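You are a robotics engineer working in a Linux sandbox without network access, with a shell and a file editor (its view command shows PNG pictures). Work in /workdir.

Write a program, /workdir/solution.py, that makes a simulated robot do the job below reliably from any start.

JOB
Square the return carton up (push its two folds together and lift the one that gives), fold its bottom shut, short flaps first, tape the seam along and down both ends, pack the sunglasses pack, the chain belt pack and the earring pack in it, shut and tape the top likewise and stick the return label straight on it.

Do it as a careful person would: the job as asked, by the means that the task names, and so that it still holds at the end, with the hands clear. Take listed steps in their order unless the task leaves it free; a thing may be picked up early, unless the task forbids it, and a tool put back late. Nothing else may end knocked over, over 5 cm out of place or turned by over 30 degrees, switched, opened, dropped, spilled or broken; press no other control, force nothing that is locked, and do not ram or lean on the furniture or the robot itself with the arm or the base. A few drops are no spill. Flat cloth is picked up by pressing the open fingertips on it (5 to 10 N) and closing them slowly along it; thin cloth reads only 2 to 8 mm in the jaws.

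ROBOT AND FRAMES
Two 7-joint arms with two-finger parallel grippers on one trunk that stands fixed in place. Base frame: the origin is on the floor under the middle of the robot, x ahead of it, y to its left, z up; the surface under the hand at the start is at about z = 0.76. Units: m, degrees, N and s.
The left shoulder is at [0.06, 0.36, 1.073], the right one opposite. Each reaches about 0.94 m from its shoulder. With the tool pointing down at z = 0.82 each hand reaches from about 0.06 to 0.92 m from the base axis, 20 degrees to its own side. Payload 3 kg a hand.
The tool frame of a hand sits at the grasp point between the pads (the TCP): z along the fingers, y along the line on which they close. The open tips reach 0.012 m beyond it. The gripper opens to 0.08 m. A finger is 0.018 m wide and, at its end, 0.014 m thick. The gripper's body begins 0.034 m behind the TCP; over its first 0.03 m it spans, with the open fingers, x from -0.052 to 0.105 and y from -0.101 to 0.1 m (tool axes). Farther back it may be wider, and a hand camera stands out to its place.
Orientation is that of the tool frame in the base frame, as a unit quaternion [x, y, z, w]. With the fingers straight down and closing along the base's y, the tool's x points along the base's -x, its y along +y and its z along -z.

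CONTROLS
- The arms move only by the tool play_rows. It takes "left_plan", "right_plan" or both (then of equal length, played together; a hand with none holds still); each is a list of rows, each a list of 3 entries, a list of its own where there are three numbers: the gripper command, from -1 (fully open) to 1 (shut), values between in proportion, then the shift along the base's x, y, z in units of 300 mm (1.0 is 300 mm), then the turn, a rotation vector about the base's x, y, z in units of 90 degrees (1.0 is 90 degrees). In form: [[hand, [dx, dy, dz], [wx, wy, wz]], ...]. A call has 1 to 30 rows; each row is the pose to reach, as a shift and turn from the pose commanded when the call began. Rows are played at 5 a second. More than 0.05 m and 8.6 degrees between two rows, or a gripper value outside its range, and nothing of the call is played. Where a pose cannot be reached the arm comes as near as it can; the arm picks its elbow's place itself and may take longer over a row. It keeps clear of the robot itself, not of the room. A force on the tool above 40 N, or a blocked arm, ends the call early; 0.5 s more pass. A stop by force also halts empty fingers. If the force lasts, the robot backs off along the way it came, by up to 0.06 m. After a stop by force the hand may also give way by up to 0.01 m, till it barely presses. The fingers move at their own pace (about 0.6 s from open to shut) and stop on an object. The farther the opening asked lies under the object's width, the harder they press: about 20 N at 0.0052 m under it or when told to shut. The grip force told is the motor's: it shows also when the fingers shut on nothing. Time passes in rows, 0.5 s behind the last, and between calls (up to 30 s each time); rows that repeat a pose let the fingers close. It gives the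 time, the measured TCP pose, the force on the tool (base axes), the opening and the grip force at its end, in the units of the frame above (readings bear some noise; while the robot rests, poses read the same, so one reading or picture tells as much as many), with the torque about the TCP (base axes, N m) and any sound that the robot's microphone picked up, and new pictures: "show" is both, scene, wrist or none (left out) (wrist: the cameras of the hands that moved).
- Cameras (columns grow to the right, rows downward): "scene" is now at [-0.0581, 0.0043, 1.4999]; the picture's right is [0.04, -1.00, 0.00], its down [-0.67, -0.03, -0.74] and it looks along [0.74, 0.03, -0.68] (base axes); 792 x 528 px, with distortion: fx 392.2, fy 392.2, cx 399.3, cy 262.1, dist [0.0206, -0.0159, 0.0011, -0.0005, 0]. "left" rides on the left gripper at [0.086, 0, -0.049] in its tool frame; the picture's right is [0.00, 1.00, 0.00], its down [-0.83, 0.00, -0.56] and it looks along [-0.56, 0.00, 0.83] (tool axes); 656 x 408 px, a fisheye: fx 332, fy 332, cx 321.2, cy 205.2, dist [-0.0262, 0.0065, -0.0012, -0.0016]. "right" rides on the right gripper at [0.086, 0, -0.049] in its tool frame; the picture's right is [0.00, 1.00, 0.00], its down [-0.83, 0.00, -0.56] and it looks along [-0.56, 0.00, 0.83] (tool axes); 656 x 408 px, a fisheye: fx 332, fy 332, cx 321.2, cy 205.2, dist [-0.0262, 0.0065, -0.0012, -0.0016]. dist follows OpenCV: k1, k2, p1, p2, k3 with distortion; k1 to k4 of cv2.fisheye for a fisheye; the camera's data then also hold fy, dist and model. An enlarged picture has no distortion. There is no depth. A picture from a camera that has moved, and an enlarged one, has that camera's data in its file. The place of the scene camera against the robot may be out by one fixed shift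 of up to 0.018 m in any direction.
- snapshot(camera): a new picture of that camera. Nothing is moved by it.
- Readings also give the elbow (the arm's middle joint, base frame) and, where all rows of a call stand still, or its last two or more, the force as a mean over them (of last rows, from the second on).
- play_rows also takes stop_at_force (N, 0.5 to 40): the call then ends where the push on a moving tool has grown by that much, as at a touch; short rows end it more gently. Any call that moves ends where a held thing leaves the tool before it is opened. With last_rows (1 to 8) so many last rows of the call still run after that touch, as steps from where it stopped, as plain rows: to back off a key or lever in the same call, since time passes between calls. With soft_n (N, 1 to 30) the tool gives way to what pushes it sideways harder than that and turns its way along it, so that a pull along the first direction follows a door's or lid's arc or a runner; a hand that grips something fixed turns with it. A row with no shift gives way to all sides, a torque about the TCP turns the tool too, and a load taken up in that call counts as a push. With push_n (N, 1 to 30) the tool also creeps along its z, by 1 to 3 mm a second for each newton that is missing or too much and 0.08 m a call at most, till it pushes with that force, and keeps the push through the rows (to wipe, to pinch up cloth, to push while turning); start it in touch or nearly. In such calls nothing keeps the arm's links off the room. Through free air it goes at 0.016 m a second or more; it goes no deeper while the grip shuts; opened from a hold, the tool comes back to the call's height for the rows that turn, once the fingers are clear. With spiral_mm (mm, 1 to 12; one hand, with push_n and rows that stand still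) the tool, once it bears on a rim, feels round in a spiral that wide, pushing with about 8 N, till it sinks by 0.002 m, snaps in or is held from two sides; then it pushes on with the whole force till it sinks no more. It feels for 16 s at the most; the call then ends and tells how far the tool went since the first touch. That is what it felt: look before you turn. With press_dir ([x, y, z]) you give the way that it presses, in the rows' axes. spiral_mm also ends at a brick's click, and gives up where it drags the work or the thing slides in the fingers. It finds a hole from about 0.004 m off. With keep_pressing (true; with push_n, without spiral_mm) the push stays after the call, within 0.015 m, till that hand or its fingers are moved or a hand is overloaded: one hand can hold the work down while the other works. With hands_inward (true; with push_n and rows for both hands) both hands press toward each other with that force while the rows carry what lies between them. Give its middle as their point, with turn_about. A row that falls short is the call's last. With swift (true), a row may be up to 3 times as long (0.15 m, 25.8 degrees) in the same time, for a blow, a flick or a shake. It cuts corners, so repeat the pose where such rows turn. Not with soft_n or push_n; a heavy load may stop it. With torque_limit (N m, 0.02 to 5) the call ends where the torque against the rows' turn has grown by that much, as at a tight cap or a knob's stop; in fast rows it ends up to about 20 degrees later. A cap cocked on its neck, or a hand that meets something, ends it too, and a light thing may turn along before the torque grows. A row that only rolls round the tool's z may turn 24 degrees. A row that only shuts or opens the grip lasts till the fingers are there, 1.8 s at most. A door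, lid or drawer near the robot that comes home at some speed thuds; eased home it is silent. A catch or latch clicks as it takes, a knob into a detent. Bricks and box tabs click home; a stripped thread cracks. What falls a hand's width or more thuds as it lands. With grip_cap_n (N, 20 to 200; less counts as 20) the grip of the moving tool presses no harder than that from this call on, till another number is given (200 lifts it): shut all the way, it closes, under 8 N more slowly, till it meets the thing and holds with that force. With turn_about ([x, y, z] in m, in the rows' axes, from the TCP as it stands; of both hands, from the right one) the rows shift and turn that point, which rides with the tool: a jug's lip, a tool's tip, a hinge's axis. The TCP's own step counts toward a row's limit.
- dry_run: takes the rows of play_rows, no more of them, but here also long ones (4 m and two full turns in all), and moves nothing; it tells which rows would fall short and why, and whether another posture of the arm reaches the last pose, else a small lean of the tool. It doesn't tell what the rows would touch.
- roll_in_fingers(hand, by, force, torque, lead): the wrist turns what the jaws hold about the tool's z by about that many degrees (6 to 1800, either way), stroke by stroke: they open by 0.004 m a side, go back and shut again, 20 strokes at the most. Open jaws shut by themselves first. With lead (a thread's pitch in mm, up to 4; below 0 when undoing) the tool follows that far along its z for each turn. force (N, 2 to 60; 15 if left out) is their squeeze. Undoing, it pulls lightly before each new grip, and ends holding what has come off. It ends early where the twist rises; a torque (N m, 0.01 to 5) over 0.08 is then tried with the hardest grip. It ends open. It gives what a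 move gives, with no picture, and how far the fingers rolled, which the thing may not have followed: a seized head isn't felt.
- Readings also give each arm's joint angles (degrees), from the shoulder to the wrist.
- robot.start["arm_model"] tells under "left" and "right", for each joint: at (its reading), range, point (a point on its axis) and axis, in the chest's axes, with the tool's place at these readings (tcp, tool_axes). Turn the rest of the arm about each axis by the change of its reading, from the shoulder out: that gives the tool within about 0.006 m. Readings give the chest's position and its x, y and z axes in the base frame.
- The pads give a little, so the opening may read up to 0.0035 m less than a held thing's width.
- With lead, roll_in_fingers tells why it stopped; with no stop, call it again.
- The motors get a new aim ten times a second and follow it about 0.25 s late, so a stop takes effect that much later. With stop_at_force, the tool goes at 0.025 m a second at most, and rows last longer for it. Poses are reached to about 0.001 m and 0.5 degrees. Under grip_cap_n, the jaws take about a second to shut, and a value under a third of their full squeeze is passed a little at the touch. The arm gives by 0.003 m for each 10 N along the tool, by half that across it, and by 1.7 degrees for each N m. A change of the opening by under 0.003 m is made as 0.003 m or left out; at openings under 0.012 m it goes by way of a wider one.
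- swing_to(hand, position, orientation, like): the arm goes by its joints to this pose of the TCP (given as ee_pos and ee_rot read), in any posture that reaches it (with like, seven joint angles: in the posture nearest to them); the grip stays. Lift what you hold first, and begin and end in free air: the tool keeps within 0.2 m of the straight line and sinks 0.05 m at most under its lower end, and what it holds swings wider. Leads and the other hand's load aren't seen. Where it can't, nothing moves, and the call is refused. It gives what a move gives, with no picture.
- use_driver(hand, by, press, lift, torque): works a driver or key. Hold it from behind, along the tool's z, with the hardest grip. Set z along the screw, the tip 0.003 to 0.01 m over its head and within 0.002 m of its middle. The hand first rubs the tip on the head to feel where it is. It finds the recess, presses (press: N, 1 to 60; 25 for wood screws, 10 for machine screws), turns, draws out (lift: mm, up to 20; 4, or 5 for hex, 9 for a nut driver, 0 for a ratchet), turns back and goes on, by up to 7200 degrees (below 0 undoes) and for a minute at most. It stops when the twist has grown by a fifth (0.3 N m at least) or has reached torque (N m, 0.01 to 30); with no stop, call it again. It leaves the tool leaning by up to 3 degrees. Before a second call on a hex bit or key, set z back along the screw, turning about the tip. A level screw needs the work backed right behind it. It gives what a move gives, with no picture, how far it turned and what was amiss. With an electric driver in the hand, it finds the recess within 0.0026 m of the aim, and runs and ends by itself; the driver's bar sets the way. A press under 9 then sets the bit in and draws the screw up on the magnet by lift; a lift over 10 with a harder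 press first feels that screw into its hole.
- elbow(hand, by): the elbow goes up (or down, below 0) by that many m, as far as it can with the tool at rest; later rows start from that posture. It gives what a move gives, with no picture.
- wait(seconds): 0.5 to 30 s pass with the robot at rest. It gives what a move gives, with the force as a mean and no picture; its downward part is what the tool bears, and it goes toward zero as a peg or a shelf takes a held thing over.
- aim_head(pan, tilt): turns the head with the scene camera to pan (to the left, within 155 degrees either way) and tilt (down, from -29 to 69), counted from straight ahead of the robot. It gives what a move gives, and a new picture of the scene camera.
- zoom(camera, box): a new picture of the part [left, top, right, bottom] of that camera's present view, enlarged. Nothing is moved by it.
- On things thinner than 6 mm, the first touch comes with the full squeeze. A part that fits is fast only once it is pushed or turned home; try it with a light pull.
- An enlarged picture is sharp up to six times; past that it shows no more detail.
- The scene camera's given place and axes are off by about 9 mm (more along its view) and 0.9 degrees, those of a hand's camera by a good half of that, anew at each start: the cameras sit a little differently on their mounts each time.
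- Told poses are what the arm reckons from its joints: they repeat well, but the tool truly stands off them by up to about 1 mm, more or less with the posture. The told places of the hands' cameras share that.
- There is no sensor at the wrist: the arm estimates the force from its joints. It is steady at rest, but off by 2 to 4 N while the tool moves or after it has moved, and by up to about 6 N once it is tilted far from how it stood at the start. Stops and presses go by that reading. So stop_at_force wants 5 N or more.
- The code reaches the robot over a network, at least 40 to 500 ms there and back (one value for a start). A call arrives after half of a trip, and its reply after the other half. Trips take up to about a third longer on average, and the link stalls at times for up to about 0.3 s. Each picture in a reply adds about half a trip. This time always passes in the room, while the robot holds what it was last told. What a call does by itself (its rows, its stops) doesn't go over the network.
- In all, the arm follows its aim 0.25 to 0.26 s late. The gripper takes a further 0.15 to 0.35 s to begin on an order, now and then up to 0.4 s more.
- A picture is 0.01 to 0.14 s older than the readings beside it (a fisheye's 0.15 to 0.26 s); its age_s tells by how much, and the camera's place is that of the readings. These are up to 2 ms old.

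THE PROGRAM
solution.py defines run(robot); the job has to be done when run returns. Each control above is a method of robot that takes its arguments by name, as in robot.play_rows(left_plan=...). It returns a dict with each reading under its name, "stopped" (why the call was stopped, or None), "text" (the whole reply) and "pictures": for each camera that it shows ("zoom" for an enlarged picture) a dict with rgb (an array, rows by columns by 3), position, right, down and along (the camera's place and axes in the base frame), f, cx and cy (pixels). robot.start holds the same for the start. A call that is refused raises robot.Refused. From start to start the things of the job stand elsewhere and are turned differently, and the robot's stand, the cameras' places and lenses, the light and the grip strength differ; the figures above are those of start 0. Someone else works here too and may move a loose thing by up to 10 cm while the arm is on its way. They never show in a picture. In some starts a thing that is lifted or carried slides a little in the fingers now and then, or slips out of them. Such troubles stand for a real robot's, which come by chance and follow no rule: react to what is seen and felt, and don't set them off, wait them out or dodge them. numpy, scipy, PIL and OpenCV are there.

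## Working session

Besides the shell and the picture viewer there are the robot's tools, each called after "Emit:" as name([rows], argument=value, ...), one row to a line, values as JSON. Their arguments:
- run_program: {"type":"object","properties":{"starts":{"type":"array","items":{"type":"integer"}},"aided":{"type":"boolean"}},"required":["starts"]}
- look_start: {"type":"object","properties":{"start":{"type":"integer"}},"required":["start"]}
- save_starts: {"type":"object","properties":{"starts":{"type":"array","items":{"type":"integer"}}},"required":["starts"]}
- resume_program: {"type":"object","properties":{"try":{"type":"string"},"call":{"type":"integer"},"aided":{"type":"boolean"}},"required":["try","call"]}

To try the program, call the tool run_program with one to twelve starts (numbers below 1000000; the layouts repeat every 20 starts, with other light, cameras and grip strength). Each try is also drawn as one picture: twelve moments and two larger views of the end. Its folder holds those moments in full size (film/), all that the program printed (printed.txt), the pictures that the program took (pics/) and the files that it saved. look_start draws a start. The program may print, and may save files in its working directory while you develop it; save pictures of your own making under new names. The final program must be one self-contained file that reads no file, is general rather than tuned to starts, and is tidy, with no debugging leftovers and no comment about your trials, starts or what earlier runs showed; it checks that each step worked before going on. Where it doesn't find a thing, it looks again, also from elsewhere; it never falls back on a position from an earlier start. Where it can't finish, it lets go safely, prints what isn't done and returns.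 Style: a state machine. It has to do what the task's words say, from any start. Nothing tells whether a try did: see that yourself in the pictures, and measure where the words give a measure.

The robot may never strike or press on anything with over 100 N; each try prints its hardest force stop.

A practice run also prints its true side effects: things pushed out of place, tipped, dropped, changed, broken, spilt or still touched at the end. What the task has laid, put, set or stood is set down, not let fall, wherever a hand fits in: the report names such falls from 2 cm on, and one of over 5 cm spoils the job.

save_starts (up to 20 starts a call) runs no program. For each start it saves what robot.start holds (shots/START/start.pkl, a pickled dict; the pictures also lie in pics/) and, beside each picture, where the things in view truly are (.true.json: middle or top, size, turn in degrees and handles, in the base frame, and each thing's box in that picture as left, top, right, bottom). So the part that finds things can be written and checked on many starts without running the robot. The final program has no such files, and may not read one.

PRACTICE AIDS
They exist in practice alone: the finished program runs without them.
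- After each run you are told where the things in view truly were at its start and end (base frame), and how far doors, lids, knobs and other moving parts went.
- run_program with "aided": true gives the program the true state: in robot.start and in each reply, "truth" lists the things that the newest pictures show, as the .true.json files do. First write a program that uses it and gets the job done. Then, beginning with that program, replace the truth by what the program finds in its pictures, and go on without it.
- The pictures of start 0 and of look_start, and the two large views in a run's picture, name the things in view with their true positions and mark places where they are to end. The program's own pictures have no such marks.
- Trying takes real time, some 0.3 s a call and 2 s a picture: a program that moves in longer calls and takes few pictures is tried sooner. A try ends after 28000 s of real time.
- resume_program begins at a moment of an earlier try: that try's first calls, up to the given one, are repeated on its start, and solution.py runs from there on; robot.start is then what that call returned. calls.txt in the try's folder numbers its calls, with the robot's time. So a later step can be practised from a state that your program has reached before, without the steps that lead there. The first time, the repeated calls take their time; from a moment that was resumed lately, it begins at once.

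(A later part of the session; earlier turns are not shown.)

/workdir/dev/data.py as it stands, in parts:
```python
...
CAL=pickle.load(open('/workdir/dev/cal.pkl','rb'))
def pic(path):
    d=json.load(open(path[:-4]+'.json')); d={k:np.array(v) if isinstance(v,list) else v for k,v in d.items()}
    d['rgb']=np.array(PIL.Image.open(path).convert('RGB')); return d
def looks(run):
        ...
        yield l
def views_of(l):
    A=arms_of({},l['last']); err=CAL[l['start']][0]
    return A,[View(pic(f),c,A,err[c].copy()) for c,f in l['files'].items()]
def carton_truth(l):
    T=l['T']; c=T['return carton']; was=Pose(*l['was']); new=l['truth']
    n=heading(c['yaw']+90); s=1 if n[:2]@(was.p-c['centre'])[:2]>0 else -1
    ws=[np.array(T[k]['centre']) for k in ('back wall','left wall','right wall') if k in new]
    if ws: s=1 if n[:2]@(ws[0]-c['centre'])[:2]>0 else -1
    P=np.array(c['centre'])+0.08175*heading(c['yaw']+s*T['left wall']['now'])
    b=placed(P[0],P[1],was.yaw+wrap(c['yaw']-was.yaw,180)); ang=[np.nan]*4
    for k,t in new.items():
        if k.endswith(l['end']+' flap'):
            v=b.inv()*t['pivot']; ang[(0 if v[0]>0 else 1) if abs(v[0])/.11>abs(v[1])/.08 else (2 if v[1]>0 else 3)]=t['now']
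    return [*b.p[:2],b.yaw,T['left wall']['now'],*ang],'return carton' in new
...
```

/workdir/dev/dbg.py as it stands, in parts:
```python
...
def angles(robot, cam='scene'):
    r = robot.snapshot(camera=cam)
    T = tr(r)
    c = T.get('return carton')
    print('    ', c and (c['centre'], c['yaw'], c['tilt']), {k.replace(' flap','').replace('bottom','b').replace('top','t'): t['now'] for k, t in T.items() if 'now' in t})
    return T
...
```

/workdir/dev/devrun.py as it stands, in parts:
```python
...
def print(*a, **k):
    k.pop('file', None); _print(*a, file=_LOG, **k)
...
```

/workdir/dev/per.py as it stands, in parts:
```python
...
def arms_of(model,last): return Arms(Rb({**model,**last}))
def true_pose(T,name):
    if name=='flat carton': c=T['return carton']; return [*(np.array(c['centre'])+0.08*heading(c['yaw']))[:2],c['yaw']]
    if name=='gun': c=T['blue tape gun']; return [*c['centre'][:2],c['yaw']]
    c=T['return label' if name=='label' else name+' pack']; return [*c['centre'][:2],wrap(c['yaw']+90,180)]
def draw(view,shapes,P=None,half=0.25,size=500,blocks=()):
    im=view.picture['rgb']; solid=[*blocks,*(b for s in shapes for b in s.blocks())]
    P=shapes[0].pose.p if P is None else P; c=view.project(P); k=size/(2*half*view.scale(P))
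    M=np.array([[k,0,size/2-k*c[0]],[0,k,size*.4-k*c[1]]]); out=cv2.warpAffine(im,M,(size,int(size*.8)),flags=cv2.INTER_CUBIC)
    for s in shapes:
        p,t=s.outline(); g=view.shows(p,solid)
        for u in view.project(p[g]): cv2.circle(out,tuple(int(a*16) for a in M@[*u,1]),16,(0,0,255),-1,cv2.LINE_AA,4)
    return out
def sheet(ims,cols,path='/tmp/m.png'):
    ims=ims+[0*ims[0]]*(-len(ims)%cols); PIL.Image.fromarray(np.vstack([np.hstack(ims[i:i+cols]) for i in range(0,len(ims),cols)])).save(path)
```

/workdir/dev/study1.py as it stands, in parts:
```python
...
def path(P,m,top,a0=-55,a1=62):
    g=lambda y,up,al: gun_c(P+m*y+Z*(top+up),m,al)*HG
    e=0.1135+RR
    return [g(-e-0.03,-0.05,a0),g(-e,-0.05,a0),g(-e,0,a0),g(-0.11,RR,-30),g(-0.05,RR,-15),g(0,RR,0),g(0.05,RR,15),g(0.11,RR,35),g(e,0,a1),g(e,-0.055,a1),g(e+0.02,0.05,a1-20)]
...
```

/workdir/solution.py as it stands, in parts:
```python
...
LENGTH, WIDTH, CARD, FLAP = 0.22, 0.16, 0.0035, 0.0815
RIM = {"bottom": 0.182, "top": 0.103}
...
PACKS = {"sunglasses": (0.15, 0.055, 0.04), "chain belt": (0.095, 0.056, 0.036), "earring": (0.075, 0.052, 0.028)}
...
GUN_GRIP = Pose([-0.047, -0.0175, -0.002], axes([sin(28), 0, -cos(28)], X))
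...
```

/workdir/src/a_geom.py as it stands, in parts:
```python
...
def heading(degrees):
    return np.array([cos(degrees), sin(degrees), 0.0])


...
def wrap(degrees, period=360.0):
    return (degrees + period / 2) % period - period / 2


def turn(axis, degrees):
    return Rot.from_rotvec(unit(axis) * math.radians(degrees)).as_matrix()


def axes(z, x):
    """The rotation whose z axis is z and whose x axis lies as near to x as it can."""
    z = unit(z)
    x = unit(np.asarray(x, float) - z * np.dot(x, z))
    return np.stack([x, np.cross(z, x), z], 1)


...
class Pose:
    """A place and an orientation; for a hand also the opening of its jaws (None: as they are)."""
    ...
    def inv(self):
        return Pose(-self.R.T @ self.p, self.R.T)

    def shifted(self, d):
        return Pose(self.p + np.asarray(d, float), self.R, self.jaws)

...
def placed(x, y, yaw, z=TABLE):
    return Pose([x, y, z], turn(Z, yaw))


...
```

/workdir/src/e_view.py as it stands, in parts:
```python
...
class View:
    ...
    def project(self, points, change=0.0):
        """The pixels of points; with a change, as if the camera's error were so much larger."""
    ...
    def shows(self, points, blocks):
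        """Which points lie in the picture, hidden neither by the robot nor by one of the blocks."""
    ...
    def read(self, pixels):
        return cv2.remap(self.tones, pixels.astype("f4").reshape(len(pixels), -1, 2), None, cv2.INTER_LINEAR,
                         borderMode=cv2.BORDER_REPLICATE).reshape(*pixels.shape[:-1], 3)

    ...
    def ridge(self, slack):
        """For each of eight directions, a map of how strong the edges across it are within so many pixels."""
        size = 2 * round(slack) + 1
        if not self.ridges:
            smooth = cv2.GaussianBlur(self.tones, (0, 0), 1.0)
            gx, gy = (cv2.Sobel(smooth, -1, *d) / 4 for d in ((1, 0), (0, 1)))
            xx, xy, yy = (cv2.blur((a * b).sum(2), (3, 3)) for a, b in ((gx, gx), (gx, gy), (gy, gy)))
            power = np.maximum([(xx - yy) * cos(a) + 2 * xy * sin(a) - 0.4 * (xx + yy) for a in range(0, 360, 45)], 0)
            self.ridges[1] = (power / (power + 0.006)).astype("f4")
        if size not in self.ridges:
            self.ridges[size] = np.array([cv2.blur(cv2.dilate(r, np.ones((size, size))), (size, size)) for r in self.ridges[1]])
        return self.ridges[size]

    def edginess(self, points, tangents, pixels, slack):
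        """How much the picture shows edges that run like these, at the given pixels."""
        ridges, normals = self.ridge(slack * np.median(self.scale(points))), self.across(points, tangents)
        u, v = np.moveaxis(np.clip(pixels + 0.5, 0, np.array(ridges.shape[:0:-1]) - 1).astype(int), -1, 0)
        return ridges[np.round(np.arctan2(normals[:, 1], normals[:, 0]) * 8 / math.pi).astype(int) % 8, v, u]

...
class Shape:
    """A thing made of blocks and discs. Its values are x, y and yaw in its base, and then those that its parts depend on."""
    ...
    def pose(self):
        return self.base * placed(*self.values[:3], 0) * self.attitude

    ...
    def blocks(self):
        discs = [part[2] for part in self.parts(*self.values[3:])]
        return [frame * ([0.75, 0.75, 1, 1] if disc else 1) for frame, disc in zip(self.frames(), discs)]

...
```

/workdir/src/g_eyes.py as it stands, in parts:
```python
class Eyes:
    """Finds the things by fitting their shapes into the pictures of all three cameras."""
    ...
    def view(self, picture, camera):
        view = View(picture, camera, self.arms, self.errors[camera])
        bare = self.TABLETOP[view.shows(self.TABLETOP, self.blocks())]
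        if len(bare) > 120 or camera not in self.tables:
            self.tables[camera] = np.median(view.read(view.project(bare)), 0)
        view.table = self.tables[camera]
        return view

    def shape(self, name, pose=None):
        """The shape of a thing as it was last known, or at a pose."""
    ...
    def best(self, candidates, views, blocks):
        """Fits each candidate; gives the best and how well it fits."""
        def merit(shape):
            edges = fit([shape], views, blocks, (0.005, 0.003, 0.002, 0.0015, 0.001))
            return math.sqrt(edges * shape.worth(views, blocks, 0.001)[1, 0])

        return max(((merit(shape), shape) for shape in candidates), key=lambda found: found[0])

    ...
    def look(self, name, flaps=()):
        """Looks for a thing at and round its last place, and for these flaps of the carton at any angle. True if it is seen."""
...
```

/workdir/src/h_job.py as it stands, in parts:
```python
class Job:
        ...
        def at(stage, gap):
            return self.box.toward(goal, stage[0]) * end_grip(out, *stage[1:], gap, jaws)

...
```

```bash
cd /workdir && python3 - <<'E'
s=open('dev/data.py').read()
a=s.index("def views_of"); b=s.index("def carton_truth")
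s=s[:a]+'''def eyes_of(l):
    A=arms_of({},l['last']); E=Eyes(A); err,tab,at=CAL[l['start']]; E.errors={c:e.copy() for c,e in err.items()}; E.tables=dict(tab)
    for k in at:
        key={'gun':'blue tape gun','label':'return label','flat carton':'none'}.get(k,k+' pack')
        if key in l['T'] and k!='label' and k!='gun': E.at[k]=placed(*true_pose(l['T'],k))
        elif k!='flat carton': E.at[k]=Pose(*at[k])
    if l['state'] not in ('make_room','survey') and l['name']!='flat carton':
        t=np.array(carton_truth(dict(l,was=l['was'] if l['name']=='carton' else (np.array(l['T']['return carton']['centre'])-[.08,0,0],turn(Z,70))))[0]); E.rim=RIM[l['end']]
        E.at['carton']=placed(*t[:3]); E.angles=np.nan_to_num(t[4:],nan=0 if l['name']!='carton' else 88)
        for k in PACKS:
            if k in E.at and k!=l['name'] and np.linalg.norm((E.at[k].p-E.at['carton'].p)[:2])<.1: del E.at[k]
    E.at[l['name']]=Pose(*l['was'])
    def take(*a,**k): E.views=[E.view(pic(f),c) for c,f in l['files'].items()]; return E.views
    E.take=take
    return E
'''+s[b:]
open('dev/data.py','w').write(s)
E
cat > /tmp/t5.py <<'E'
import sys; sys.path.insert(0,'/workdir/dev')
from data import *
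import per
def one(run):
    o=[]; rng=np.random.default_rng(0); M={}
    for l in looks(run):
        name=l['name']
        if name=='carton': t=np.array(carton_truth(l)[0]); t[3]=0
        else:
            key={'gun':'blue tape gun','label':'return label','flat carton':'return carton'}.get(name,name+' pack')
            if key not in l['truth']: continue
            t=np.array(true_pose(l['T'],name))
        E=eyes_of(l); E.at[name]=E.at[name].shifted(heading(rng.uniform(0,360))*rng.uniform(0,.09)); flaps=()
        if name=='carton':
            flaps=(2,3) if E.angles[2:].min()>20 else (0,1,2,3); E.angles=E.angles+np.isin(range(4),flaps)*rng.uniform(-8,8,4)
        t0=time.time(); per.SURE=0; E.look(name,flaps); p=E.at[name]; M.setdefault(name,[]).append(E.merit)
        e=np.r_[(p.p[:2]-t[:2])*1000,wrap(p.yaw-t[2],180),(E.angles-t[4:])[list(flaps)] if name=='carton' else []]
        if np.abs(e[:2]).max()>3 or abs(e[2])>1.6 or np.nanmax(np.abs(np.r_[e[3:],0]))>6 or E.merit<.47: o.append(f"  {l['n']} {name[:6]} {l['state'][:7]} {l['end'][0]} {time.time()-t0:.1f}s {E.merit:.2f} {e.round(0)}")
    print(run,{k[:4]:np.percentile(v,(0,50)).round(2).tolist() for k,v in M.items()},*o,sep='\n',flush=True)
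import multiprocessing as mp
mp.Pool(2).map(one,sys.argv[1:],1)
E
export OMP_NUM_THREADS=1; time python3 /tmp/t5.py 053_start9 053_start13 053_start17 050_start0 044_start4 044_start0
```

```text
053_start13
{'flat': [0.52, 0.53], 'cart': [0.39, 0.53], 'gun': [0.52, 0.53], 'sung': [0.5, 0.51], 'chai': [0.62, 0.62], 'earr': [0.52, 0.52]}
  109 carton fold_lo b 1.9s 0.47 [-1. -0.  0. -1. -0.]
  159 carton tape b 1.9s 0.45 [ 0. -1. -1. -2. -2.]
  219 carton flip b 1.8s 0.39 [-1. -2.  0. -1.  0.]
  228 carton flip t 2.2s 0.46 [ 0. -1.  1. -0.  1. -1.  1.]
  235 carton spread t 2.1s 0.43 [ 0.  0. -0.  0. -0. -1.  1.]
  286 carton pack t 2.3s 0.46 [-0. -1. -0.  0. -0.  0. -1.]
  294 carton pack t 2.3s 0.46 [-0. -1. -0.  0. -0.  0. -1.]
  312 carton pack t 2.0s 0.46 [-1. -1. -0. -0.  1.  0. -2.]
  320 carton pack t 2.1s 0.44 [-1. -1. -0. -0.  1.  0. -2.]
  460 carton tape t 1.9s 0.44 [ 2. -6. -4. -2. -2.]
  475 carton tape t 1.7s 0.45 [-1. -1.  0. -1. -1.]
  501 carton tape t 1.4s 0.43 [-2. -2.  1. -2. -1.]
053_start9
{'flat': [0.54, 0.54], 'cart': [0.4, 0.52], 'gun': [0.61, 0.62], 'sung': [0.23, 0.48], 'chai': [0.55, 0.55], 'earr': [0.44, 0.47]}
  102 carton fold_lo b 2.0s 0.44 [ 0. -0.  0.  0.  0.]
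  116 carton tape b 1.9s 0.47 [ 1. -1.  0. -1. -0.]
  201 carton tape b 1.2s 0.42 [ 0. -1.  0. -0. -0.]
  230 carton flip t 2.0s 0.41 [ 2. -1.  1.  0.  0. -0.  0.]
  257 carton spread t 2.4s 0.45 [ 0. -1.  0.  0.  0.  1. -0.]
  269 sungla pack t 0.6s 0.23 [-50. -45.  43.]
  274 sungla pack t 0.6s 0.53 [-4. -0. -3.]
  281 sungla pack t 0.5s 0.28 [-60. -44.  45.]
  286 sungla pack t 0.6s 0.53 [-8.  2. -6.]
  293 sungla pack t 0.6s 0.24 [24. 59. 37.]
  298 sungla pack t 0.7s 0.55 [-14.   5. -11.]
  305 sungla pack t 0.6s 0.28 [ 1. -6. 26.]
  317 sungla pack t 0.5s 0.29 [ 7. 48. 34.]
  322 sungla pack t 0.6s 0.34 [-33.  17. -12.]
  329 sungla pack t 0.5s 0.52 [-27.  -1. -12.]
  358 carton pack t 2.1s 0.47 [-1. -2.  0.  5. -0.  0. -1.]
  376 carton pack t 2.0s 0.40 [ 1. -2. -0. -1. -0. -0. -0.]
  384 carton pack t 1.8s 0.40 [ 1. -2. -0. -1. -0. -0.  0.]
  389 earrin pack t 0.5s 0.47 [-1. -1. -0.]
  396 earrin pack t 0.5s 0.44 [ 1. -1. -0.]
  545 carton tape t 1.7s 0.45 [ 0. -0.  0. -1. -1.]
  578 carton tape t 1.5s 0.44 [ 1. -1.  0. -0.  0.]
050_start0
{'cart': [0.43, 0.5], 'gun': [0.49, 0.49], 'sung': [0.43, 0.43], 'chai': [0.59, 0.59], 'earr': [0.61, 0.61]}
  150 carton tape b 1.9s 0.44 [-0. -0. -0. -2. -1.]
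  181 carton tape b 1.7s 0.43 [ -0.  -0.   0.  -1. -38.]
  212 carton flip t 2.3s 0.46 [ 1.  0.  0.  0. -0.  1. -1.]
  220 carton spread t 2.2s 0.46 [ 2.  0. -0.  0. -1. -1.  1.]
  226 carton spread t 2.2s 0.44 [ 1. -0. -0. -0. -0. -1.  0.]
  248 sungla pack t 0.5s 0.43 [-0. -1. -0.]
Still running in the background as job /tmp/bash_jobs.1000/c203327d3d6c (pid 10288).
```

```bash
cd /workdir; tail -n 60 /tmp/bash_jobs.1000/c203327d3d6c/stdout | sed -n '/248 sungla/,$p'; cat /tmp/bash_jobs.1000/c203327d3d6c/stderr | tail -8; cat /tmp/bash_jobs.1000/c203327d3d6c/rc; ps aux --sort=-%mem | head -4 | cut -c1-150
```

```text
  248 sungla pack t 0.5s 0.43 [-0. -1. -0.]
044_start0
{'flat': [0.54, 0.55], 'cart': [0.4, 0.54], 'gun': [0.44, 0.44]}
  85 carton fold_lo b 1.6s 0.40 [ 0. -1. -0.  1. -0.]
  107 gun tape b 0.5s 0.44 [-0. -2. -1.]
053_start17
{'flat': [0.55, 0.57], 'cart': [0.39, 0.55], 'gun': [0.58, 0.58], 'sung': [0.54, 0.55], 'chai': [0.61, 0.61], 'earr': [0.56, 0.57]}
  144 carton tape b 1.8s 0.47 [ 0.  2.  1. -2. -1.]
  211 carton flip b 1.9s 0.45 [ 1.  1. -0. -2. -0.]
  220 carton flip t 2.5s 0.45 [ 1.  0.  0. -1.  0. -1.  0.]
  234 carton spread t 2.3s 0.39 [ 0.  0. -0.  0.  0. -0. -0.]
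  279 carton pack t 2.2s 0.47 [ 1.  0. -0.  0. -0.  0. -1.]
  287 carton pack t 2.2s 0.47 [ 1.  0. -0.  0. -0.  0. -1.]
  305 carton pack t 2.1s 0.46 [ 0. -0. -0. -0.  1.  1. -5.]
USER       PID %CPU %MEM    VSZ   RSS TTY      STAT START   TIME COMMAND
```

```bash
cd /workdir && kill -- -$(cat /tmp/bash_jobs.1000/c203327d3d6c/pid); python3 - <<'E'
s=open('src/e_view.py').read()
s=s.replace('''(power / (power + 0.006)).astype("f4")''','''(255 * power / (power + 0.006)).astype("u1")''')
s=s.replace("8 / math.pi).astype(int) % 8, v, u]","8 / math.pi).astype(int) % 8, v, u] / 255")
open('src/e_view.py','w').write(s)
s=open('dev/data.py').read()
s=s.replace("    A=arms_of({},l['last']); E=Eyes(A)","    __import__('gc').collect(); A=arms_of({},l['last']); E=Eyes(A)")
open('dev/data.py','w').write(s)
E
cp /tmp/t3.py dev/t_survey.py; cp /tmp/t5.py dev/t_looks.py
cat > /tmp/t6.py <<'E'
import sys; sys.path.insert(0,'/workdir/dev')
from data import *
import per; per.SURE=0; ims=[]
for run,n in (('053_start13',460),('053_start9',298),('053_start9',329),('050_start0',181)):
    l=[l for l in looks(run) if l['n']==n][0]; E=eyes_of(l); name=l['name']; E.look(name); s=E.shape(name)
    t=carton_truth(l)[0] if name=='carton' else true_pose(l['T'],name)
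    print(run,n,round(E.merit,2),s.values*([1000,1000]+[1]*(len(s.values)-2)),np.array(t[:3])*[1000,1000,1],l['truth'].get(name+' pack'))
    ims+=[draw(v,[s],s.pose.p+Z*.07*(name=='carton'),.2 if name=='carton' else .13,400,E.blocks(name)) for v in E.views]
sheet(ims,3)
E
export OMP_NUM_THREADS=1; timeout 200 python3 /tmp/t6.py
```

```text
053_start13 460 0.47 [ 576.5  -139.12   16.74   -1.56   90.     90.     88.85   88.93] [ 576.83 -137.91   17.  ] None
053_start9 298 0.55 [667.95  44.58   0.84] [682.  40.  12.] {'name': 'sunglasses pack', 'centre': [0.682, 0.04, 0.78], 'size': [0.055, 0.15, 0.04], 'yaw': -78.0, 'tilt': 0, 'foot_top_z': [0.76, 0.8]}
053_start9 329 0.49 [699.66  34.05  26.34] [727.  35.  38.] {'name': 'sunglasses pack', 'centre': [0.727, 0.035, 0.78], 'size': [0.055, 0.15, 0.04], 'yaw': -52.0, 'tilt': 0, 'foot_top_z': [0.76, 0.8]}
050_start0 181 0.47 [ 641.36 -119.19  110.38    1.22   89.9    89.9    89.11   89.59] [ 641.13 -118.83  110.  ] None
```

View /tmp/m.png

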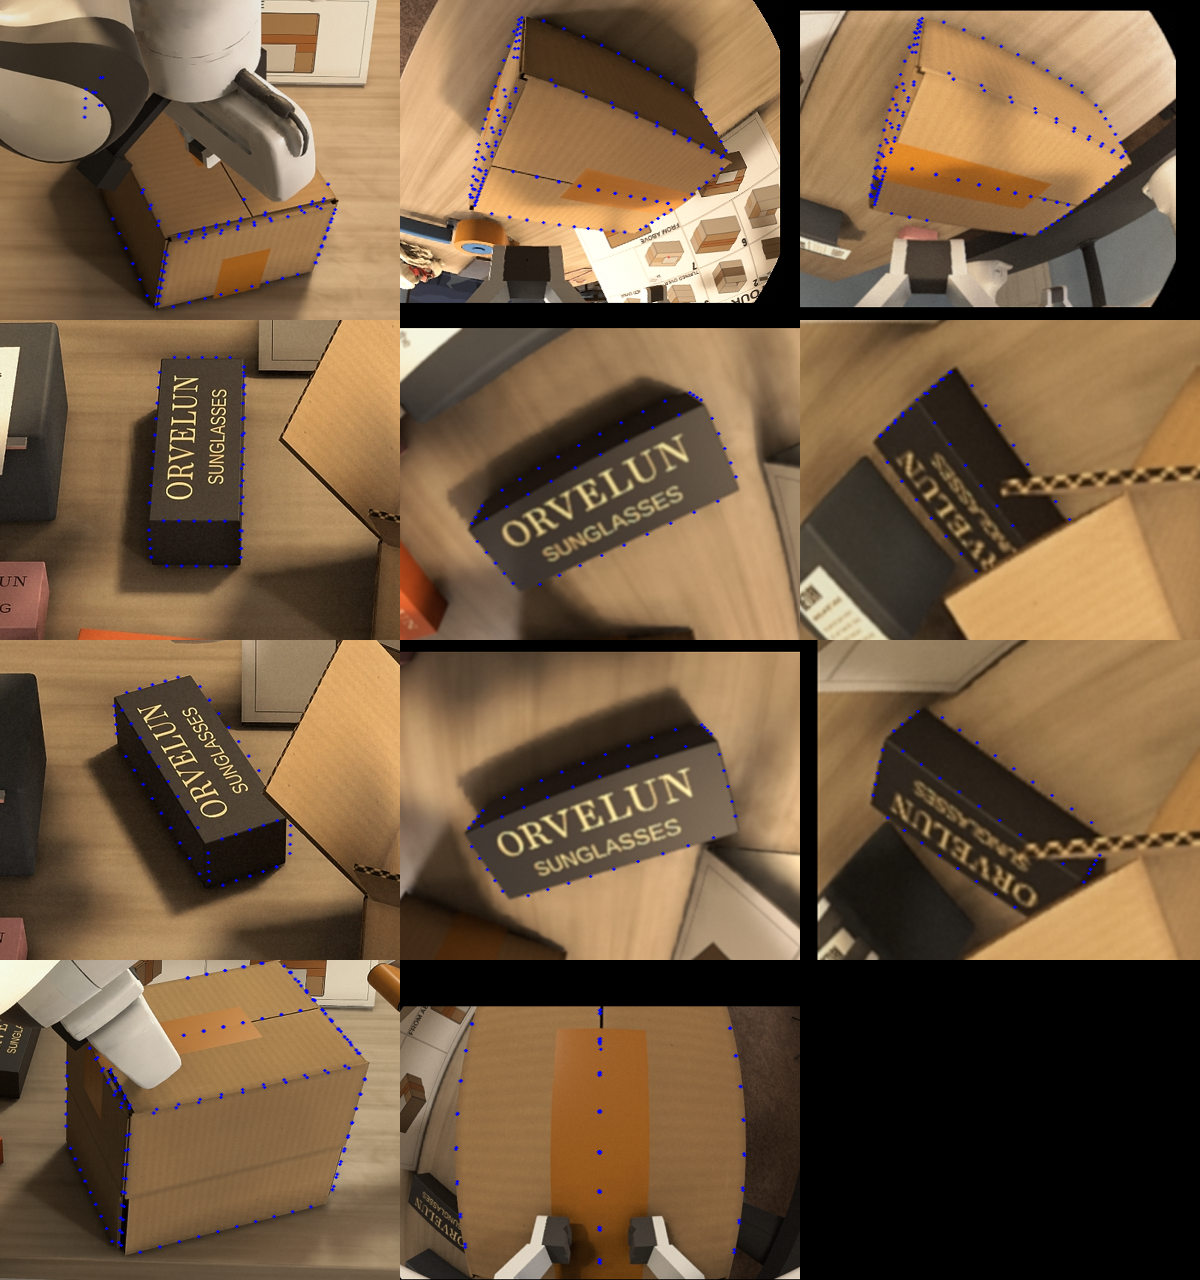

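```bash
cd /workdir && cat > /tmp/t7.py <<'E'
import sys; sys.path.insert(0,'/workdir/dev')
from data import *
for run in ('053_start9','053_start17','050_start0'):
  for l in looks(run):
    if l['name']!='carton' or l['state'] not in ('tape','flip') or l['end']=='top': continue
    E=eyes_of(l)
    if E.angles.min()<88: continue
    t=carton_truth(l)[0]; E.at['carton']=placed(*t[:3]); V=E.take(); top=E.rim+CARD/2; e=LENGTH/2+CARD+.0005
    spots=np.array([[-e,0,top-.038],[-e,0,top-.014],*([x,0,top] for x in (-.095,-.05,0,.05,.095)),[e,0,top-.014],[e,0,top-.038]])
    for v in V:
        P=E.at['carton']*(spots[:,None]+np.outer([-.034,-.014,.014,.034],Y)); g=v.shows(P.reshape(-1,3),E.blocks()).reshape(-1,4); c=v.read(v.project(P))
        d=[np.mean([c[k,a]-c[k,b] for a,b in ((1,0),(2,3)) if g[k,a] and g[k,b]] or [[np.nan]*3],0) for k in range(len(spots))]
        if g.any() and (run=='053_start9' or v.camera=='scene'): print(run[-2:],l['n'],v.camera[0],' '.join('    -    ' if np.isnan(x[0]) else f'{x[1]*100:4.0f},{x[2]*100:3.0f} ' for x in d))
E
export OMP_NUM_THREADS=1; timeout 300 python3 /tmp/t7.py 2>&1 | grep -v Warn
```

```text
t9 134 s     -         -        0, -1     0, -5    -2, -2      -         -       -1, -2    -0, -3 
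t9 134 l     -         -       41, 80      -         -         -       -6, -2     3,  0     3,  0 
t9 153 s     -         -      -17,-31   -14,-28     1, -8    -0, -2     0,  0     0,  3    -3, -3 
t9 153 l     -         -         -       22, 34    25, 41    -0, -0     0, -0    -1,  1    -0, -1 
t9 153 r   33, 95    32, 91    35,108    34,105    36,122     1,  0      -         -         -    
t9 161 s    1,  2     1, -3     2,  4     4,  3      -         -         -         -         -    
t9 161 l    0,  0    -1, -3    -0, -0    -1, -3    34, 67    32, 57    25, 61      -         -    
t9 161 r     -         -        0, -1    -0, -6    39, 97    38,107    38,136    25, 59    24, 54 
t9 168 s    1,  3     2, -1    -1,  3     0,  1    -0, -9    17, 32    25, 59      -         -    
t9 168 l     -         -       -0, -0     1,  1    16, 20    23, 40    26, 60     9,  7     7,  7 
t9 168 r   -1,  1     0, -1    -0,  0    -0, -0    37,126    36,113    36,106      -         -    
t9 176 s     -         -        3,  2      -         -       34, 91    26, 59    21, 41    18, 36 
t9 176 l     -         -         -        0,  1    35, 73    26, 50   -45,-90    26, 60    23, 43 
t9 176 r   -1, -3    -1, -6     3,  2    -0, -3    37, 96    34, 78      -         -         -    
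t9 184 s     -         -        3, -1     0,  2    35,105      -       26, 58    15, 39    16, 32 
t9 184 l     -         -        2, -2    -0, -3    35, 86    36, 92      -         -         -    
t9 184 r   -1, -3    -0, -6     3,  1    -0, -2    35, 88    34, 79      -         -         -    
t9 201 s     -         -       -0,  1     0, -1    -0, -6      -         -       24, 34    19, 30 
t9 201 l     -         -         -       -0, -0    35, 82    41,120      -         -         -    
t9 221 s     -         -      -17,-34   -13,-29     0, -8    17, 29    27, 62    28, 54    24, 30 
t9 221 l     -         -       40,103    40,100    38, 93    36, 81    32, 67    39, 89    35, 72 
t9 221 r   39,103    38,109      -         -         -         -         -         -         -    
17 125 s     -         -       -0, -1    -0, -1    -0, -0      -         -       -1,  3    -1,  0 
17 144 s     -         -        2,-13    -3,-25    -0,-22    -1,  0     0,  1    -2, -1    -2,  1 
17 159 s   -1, -0     0, -1     0,  0     0,  0    -2,-23    14, 12    23, 40      -         -    
17 167 s     -         -        2,  1      -         -       35, 81    18, 26    22, 45    19, 37 
17 172 s     -         -        1, -2    -0, -1    40,106      -       16, 24    24, 53    22, 38 
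17 189 s     -         -       -0,  1     0, -1    -0,-20      -         -       20, 36    18, 35 
17 211 s     -         -        1,-16    -4,-27    -0,-21     9, -1    20, 28    26, 50    20, 32 
t0 115 s     -         -        1,  0     0, -1    -1, -1      -         -        0, -1     0,  1 
t0 134 s     -         -       12,  5    15, 12    21, 32     0, -1     1,  2    -3, -3     0, -2 
t0 143 s    0,  1     1, -0     1, -0     0,  2      -         -         -         -         -    
t0 150 s   -0, -1    -0,  0    -0,  1     0, -0    20, 30    29, 56    32, 73      -         -    
t0 159 s     -         -        2,  1    -1, -1      -       37, 90    34, 73    26, 47    18, 28 
t0 164 s     -         -        2, -0    -2, -1    39,101    36, 88    31, 70    24, 46    21, 27 
t0 181 s     -         -        1,  1    -0,  0    22, 30      -         -       19, 40    17, 26 
```

```bash
cd /workdir
ls runs/055_start17/ runs/055_start17/pics | tr '\n' ' ' | cut -c1-1500; cat > /tmp/t8.py <<'E'
import sys; sys.path.insert(0,'/workdir/dev')
from data import *
ims=[]
for run in ('053_start9','053_start13','053_start17','050_start0'):
  for l in looks(run):
    if l['name']!='carton' or l['last']['right_gripper_force']<10 or l['last']['right_opening']<.015: continue
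    E=eyes_of(l); del E.at['gun']; V=E.take(); hand=E.arms.pose('right'); side=Pose(0*Z,axes(Y,X)); o=[]
    for vs in (V[2:],V):
      for start in ((0,0,0),(.004,-.004,3)):
        s=Shape(gun_parts,start,(.006,.006,4),hand*side,side.inv()*GUN_GRIP.inv()); m,s=E.best([s],vs,E.blocks()); o.append(f'{m:.2f} {(s.values*[1000,1000,1]).round(1)}')
    m,_=E.best([Shape(gun_parts,(-.035,-.02,0),(.003,.003,2),hand*side,side.inv()*GUN_GRIP.inv())],V,E.blocks())
    print(run[-2:],l['n'],*o,f'off {m:.2f}')
    if len(ims)<4 and l['end']=='bottom' and run in('053_start9',): ims+=[draw(v,[s],s.pose.p,h,500) for v,h in ((V[0],.18),(V[2],.12))]
sheet(ims,2)
E
export OMP_NUM_THREADS=1; timeout 300 python3 /tmp/t8.py
```

```text
runs/055_start17/: calls.txt film film.png joints.txt log.txt pics printed.txt see_528_pinched_left.png see_529_pinched_scene.png see_542_down_left.png see_543_down_scene.png see_549_left_right.png see_550_left_scene.png see_562_end_right.png see_563_end_scene.png solution.py state_516.pkl  runs/055_start17/pics: 570_zoom.json 570_zoom.png 577_scene.json 577_scene.png 581_left.json 581_left.png 582_zoom.json 582_zoom.png 583_zoom.json 583_zoom.png 586_scene.json 586_scene.png 595_left.json 595_left.png 596_zoom.json 596_zoom.png 597_zoom.json 597_zoom.png 602_right.json 602_right.png 603_zoom.json 603_zoom.png 604_zoom.json 604_zoom.png 616_right.json 616_right.png 617_zoom.json 617_zoom.png 618_zoom.json 618_zoom.png 
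t9 134 0.38 [-0.2 -0.7  0.1] 0.37 [-0.5 -2.1  1.4] 0.46 [-0.8 -2.   1.4] 0.46 [-0.7 -2.   1.4] off 0.18
t9 201 0.38 [-0.4 -2.4  0.5] 0.37 [-0.6 -3.6  1.5] 0.45 [-0.9 -3.   1. ] 0.45 [-0.9 -3.2  1.1] off 0.19
t9 376 0.02 [ 1.3  1.  -0.4] 0.03 [ 2.3 -2.2  0. ] 0.09 [ 0.8 -0.   0.9] 0.08 [ 3.9 -3.1  3.1] off 0.08
t9 415 0.06 [-0.5 -1.5  1.2] 0.07 [ 1.8 -4.7  4.5] 0.08 [-0.1  0.3 -0.8] 0.09 [ 3.7 -2.9  1.8] off 0.09
t9 505 0.37 [0.5 0.1 0.9] 0.36 [ 0.5 -1.2  2.2] 0.49 [-0.3 -0.9  2. ] 0.49 [-0.3 -1.5  2.3] off 0.18
t9 578 0.38 [-0.4 -0.9  1. ] 0.37 [-0.6 -1.7  1.7] 0.44 [-0.7 -2.   2.3] 0.44 [-0.7 -2.1  2.4] off 0.18
13 312 0.11 [ 1.1 -1.6  1.5] 0.10 [ 2.3 -5.3  1.7] 0.09 [ 1.2 -1.4  1.7] 0.09 [ 3.9 -4.   1.8] off 0.10
13 430 0.33 [-3.1 -2.7  2.7] 0.32 [-3.4 -4.8  4.7] 0.46 [-0.5 -0.   1.2] 0.46 [-0.5 -0.1  1.3] off 0.19
13 501 0.33 [-4.5 -3.   2.1] 0.32 [-4.4 -5.2  4.2] 0.38 [-1.7 -0.9  1.1] 0.37 [-1.7 -1.1  1.3] off 0.16
17 125 0.38 [-1.2 -2.7  2.2] 0.37 [-1.2 -3.5  3. ] 0.49 [-0.5 -1.2  0.9] 0.50 [-0.5 -1.3  0.9] off 0.21
17 189 0.37 [ 0.1 -2.9  2.4] 0.36 [ 0.2 -4.2  3.8] 0.50 [ 0.7 -1.5  1.7] 0.50 [ 0.7 -1.5  1.7] off 0.21
17 305 0.09 [ 2.4 -0.7  0.3] 0.10 [ 3.6 -4.1  1.9] 0.08 [ 1.3 -1.8  1. ] 0.08 [ 3.5 -3.9  1.4] off 0.09
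17 341 0.06 [-2.1 -0.4  1.5] 0.06 [ 4.5 -3.2  3.8] 0.11 [-0.3  2.2 -0.7] 0.11 [ 3.4 -3.9  4.6] off 0.09
17 432 0.34 [-1.5 -4.4  2.5] 0.34 [-1.5 -5.1  3.2] 0.46 [-0.5 -2.9  1.3] 0.46 [-0.5 -3.2  1.5] off 0.20
17 503 0.34 [-0.9 -2.1  1.9] 0.34 [-0.9 -3.4  3.2] 0.48 [-0.  -1.3  1.7] 0.48 [ 0.  -1.4  1.7] off 0.19
t0 115 0.30 [-1.5 -1.6  0.8] 0.30 [-1.6 -2.6  1.8] 0.36 [-1.4 -1.2  0.3] 0.36 [-1.4 -1.4  0.4] off 0.15
t0 181 0.29 [-0.6 -1.5  1.6] 0.28 [-0.6 -3.3  3.4] 0.32 [-0.7 -1.2  1.3] 0.32 [-0.7 -1.3  1.4] off 0.15
```

View /tmp/m.png

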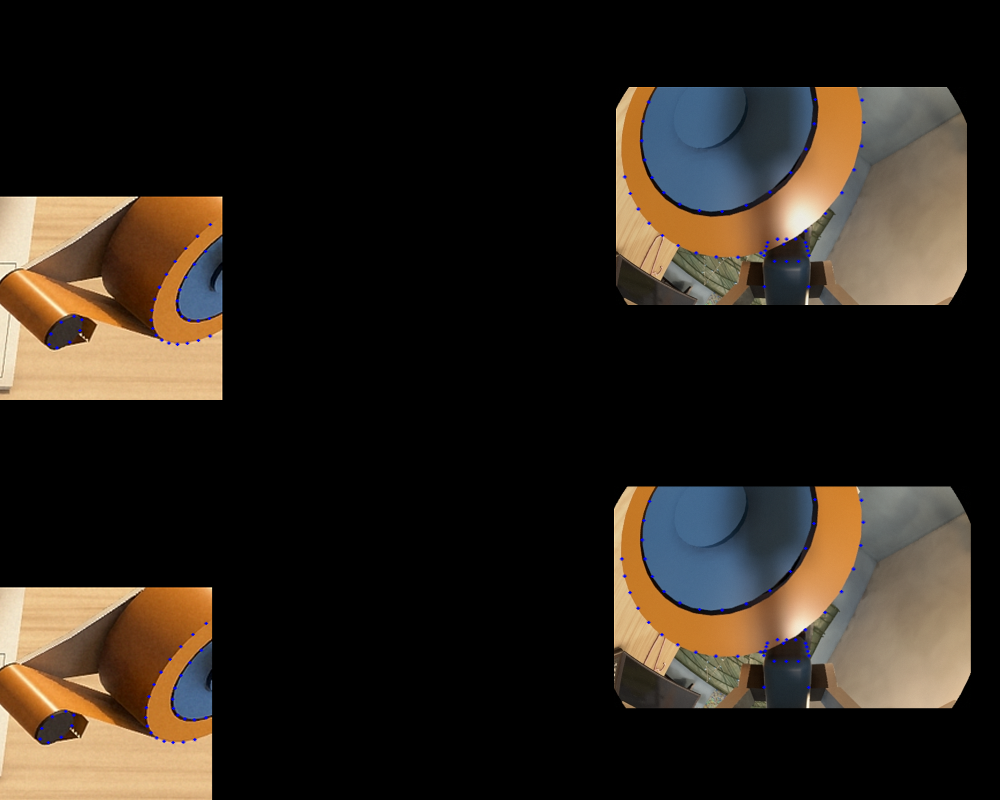

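```bash
cd /workdir && python3 - <<'E'
import sys; sys.path.insert(0,'/workdir/dev')
from per import *
d='/workdir/runs/055_start17/'
ims=[np.array(PIL.Image.open(d+f).convert('RGB').resize((520,340))) for f in ('pics/586_scene.png','see_529_pinched_scene.png','pics/595_left.png','see_543_down_scene.png','pics/616_right.png','see_563_end_scene.png')]
sheet(ims,3)
E
cat runs/055_start17/log.txt | cut -c1-170 | head -30; grep -n "pack\b\|  in \|released" runs/053_start17/log.txt | cut -c1-160 | head -12
```

```text
== label call 516 t=834.6 rt=1
    see label [0.741 0.142] 10 tilt 0 off [0. 0.] 0.0 
  at tab t=854.5 | l F[-0.1 3.4 2.1] o40.0/0 | r F[-0.1 0.4 1.3] o50.0/0
  pinched t=856.3 | l F[1.0 2.6 2.1] o0.3/27 | r F[-0.2 0.5 1.5] o50.0/0
      left {'centre': [0.747, 0.143, 0.85], 'size': [0.076, 0.114, 0.0], 'yaw': -80.0, 'tilt': 0, 'foot_top_z': [0.835, 0.865]} tcp [0.702 0.135 0.86 ]
      scene {'centre': [0.747, 0.143, 0.85], 'size': [0.076, 0.114, 0.0], 'yaw': -80.0, 'tilt': 0, 'foot_top_z': [0.835, 0.865]} tcp [0.702 0.135 0.86 ]
  peeled t=861.6 | l F[0.6 2.9 0.8] o0.3/27 | r F[1.4 0.2 1.0] o50.0/0
    see carton [ 0.605 -0.226] 107 tilt 90 off [-0.  0.] -1.0 z 0.812 Bb=90 Bt=90 Fb=90 Ft=90 LW=90 Lb=90 Lt=90 Rb=90 Rt=90
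  over t=865.7 | l F[0.2 2.1 1.9] o0.3/27 | r F[-0.9 0.3 0.9] o50.0/0
  near t=878.3 | l F[1.7 0.9 1.5] o0.3/27 | r F[0.2 0.1 0.1] o21.9/0
  down t=881.8 | l F[0.9 1.1 1.7] o0.3/27 | r F[0.6 -0.7 0.2] o21.9/0
      left {'centre': [0.571, -0.244, 0.88], 'size': [0.076, 0.114, 0.0], 'yaw': -163.0, 'tilt': 3, 'foot_top_z': [0.864, 0.896]} tcp [ 0.556 -0.2    0.891]
      scene {'centre': [0.571, -0.244, 0.88], 'size': [0.076, 0.114, 0.0], 'yaw': -163.0, 'tilt': 3, 'foot_top_z': [0.864, 0.896]} tcp [ 0.556 -0.2    0.891]
  pressed t=886.3 | l F[0.9 2.1 -2.0] o0.3/28 | r F[-1.2 -1.0 10.4] o21.9/0
  opened t=887.8 | l F[0.6 1.7 1.3] o14.3/0 | r F[-1.2 -0.8 10.5] o21.9/0
  left t=889.8 | l F[2.8 0.5 1.2] o14.3/0 | r F[-1.1 -0.7 10.1] o21.9/0
      right {'centre': [0.569, -0.238, 0.866], 'size': [0.076, 0.114, 0.0], 'yaw': -163.0, 'tilt': 4, 'foot_top_z': [0.864, 0.868]} tcp [ 0.541 -0.152  0.9  ]
      scene {'centre': [0.569, -0.238, 0.866], 'size': [0.076, 0.114, 0.0], 'yaw': -163.0, 'tilt': 4, 'foot_top_z': [0.864, 0.868]} tcp [ 0.541 -0.152  0.9  ]
  wiped t=902.1 | l F[1.9 0.7 1.8] o14.3/0 | r F[-1.3 -0.6 10.7] o0.0/19
  end t=913.9 | l F[0.3 1.6 0.7] o14.3/0 | r F[1.1 -1.6 2.1] o0.0/19
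      right {'centre': [0.568, -0.237, 0.865], 'size': [0.076, 0.114, 0.0], 'yaw': -163.0, 'tilt': 0, 'foot_top_z': [0.865, 0.865]} tcp [0.467 0.432 1.27 ]
      scene {'centre': [0.568, -0.237, 0.865], 'size': [0.076, 0.114, 0.0], 'yaw': -163.0, 'tilt': 0, 'foot_top_z': [0.865, 0.865]} tcp [0.467 0.432 1.27 ]
93:== pack call 250 t=409.1 rt=786
96:  on pack t=422.0 | l F[-2.9 0.8 6.7] o12.4 | r F[0.2 0.3 0.3] o59.9
98:== pack call 263 t=425.9 rt=810
99:   pack sunglasses left 1 33 15
101:  pack t=439.9 | l F[-0.8 2.7 1.5] o54.0 | r F[-1.0 -0.2 0.8] o59.9
103:  in t=451.6 | l F[-0.3 2.9 0.5] o53.7 | r F[2.6 -0.2 1.5] o59.9
104:  released t=453.3 | l F[-0.3 2.7 1.5] o64.8 | r F[2.6 -0.4 1.6] o59.9
107:== pack call 287 t=456.5 rt=863
108:   pack chain belt right -1 31 35
110:  pack t=473.3 | l F[0.1 1.1 1.3] o64.8 | r F[-0.4 -0.7 1.9] o54.5
112:  in t=488.1 | l F[-0.8 2.1 2.0] o64.8 | r F[0.4 -0.2 2.5] o54.5
113:  released t=490.0 | l F[-0.8 2.3 2.2] o64.8 | r F[0.4 0.3 2.0] o66.4
```

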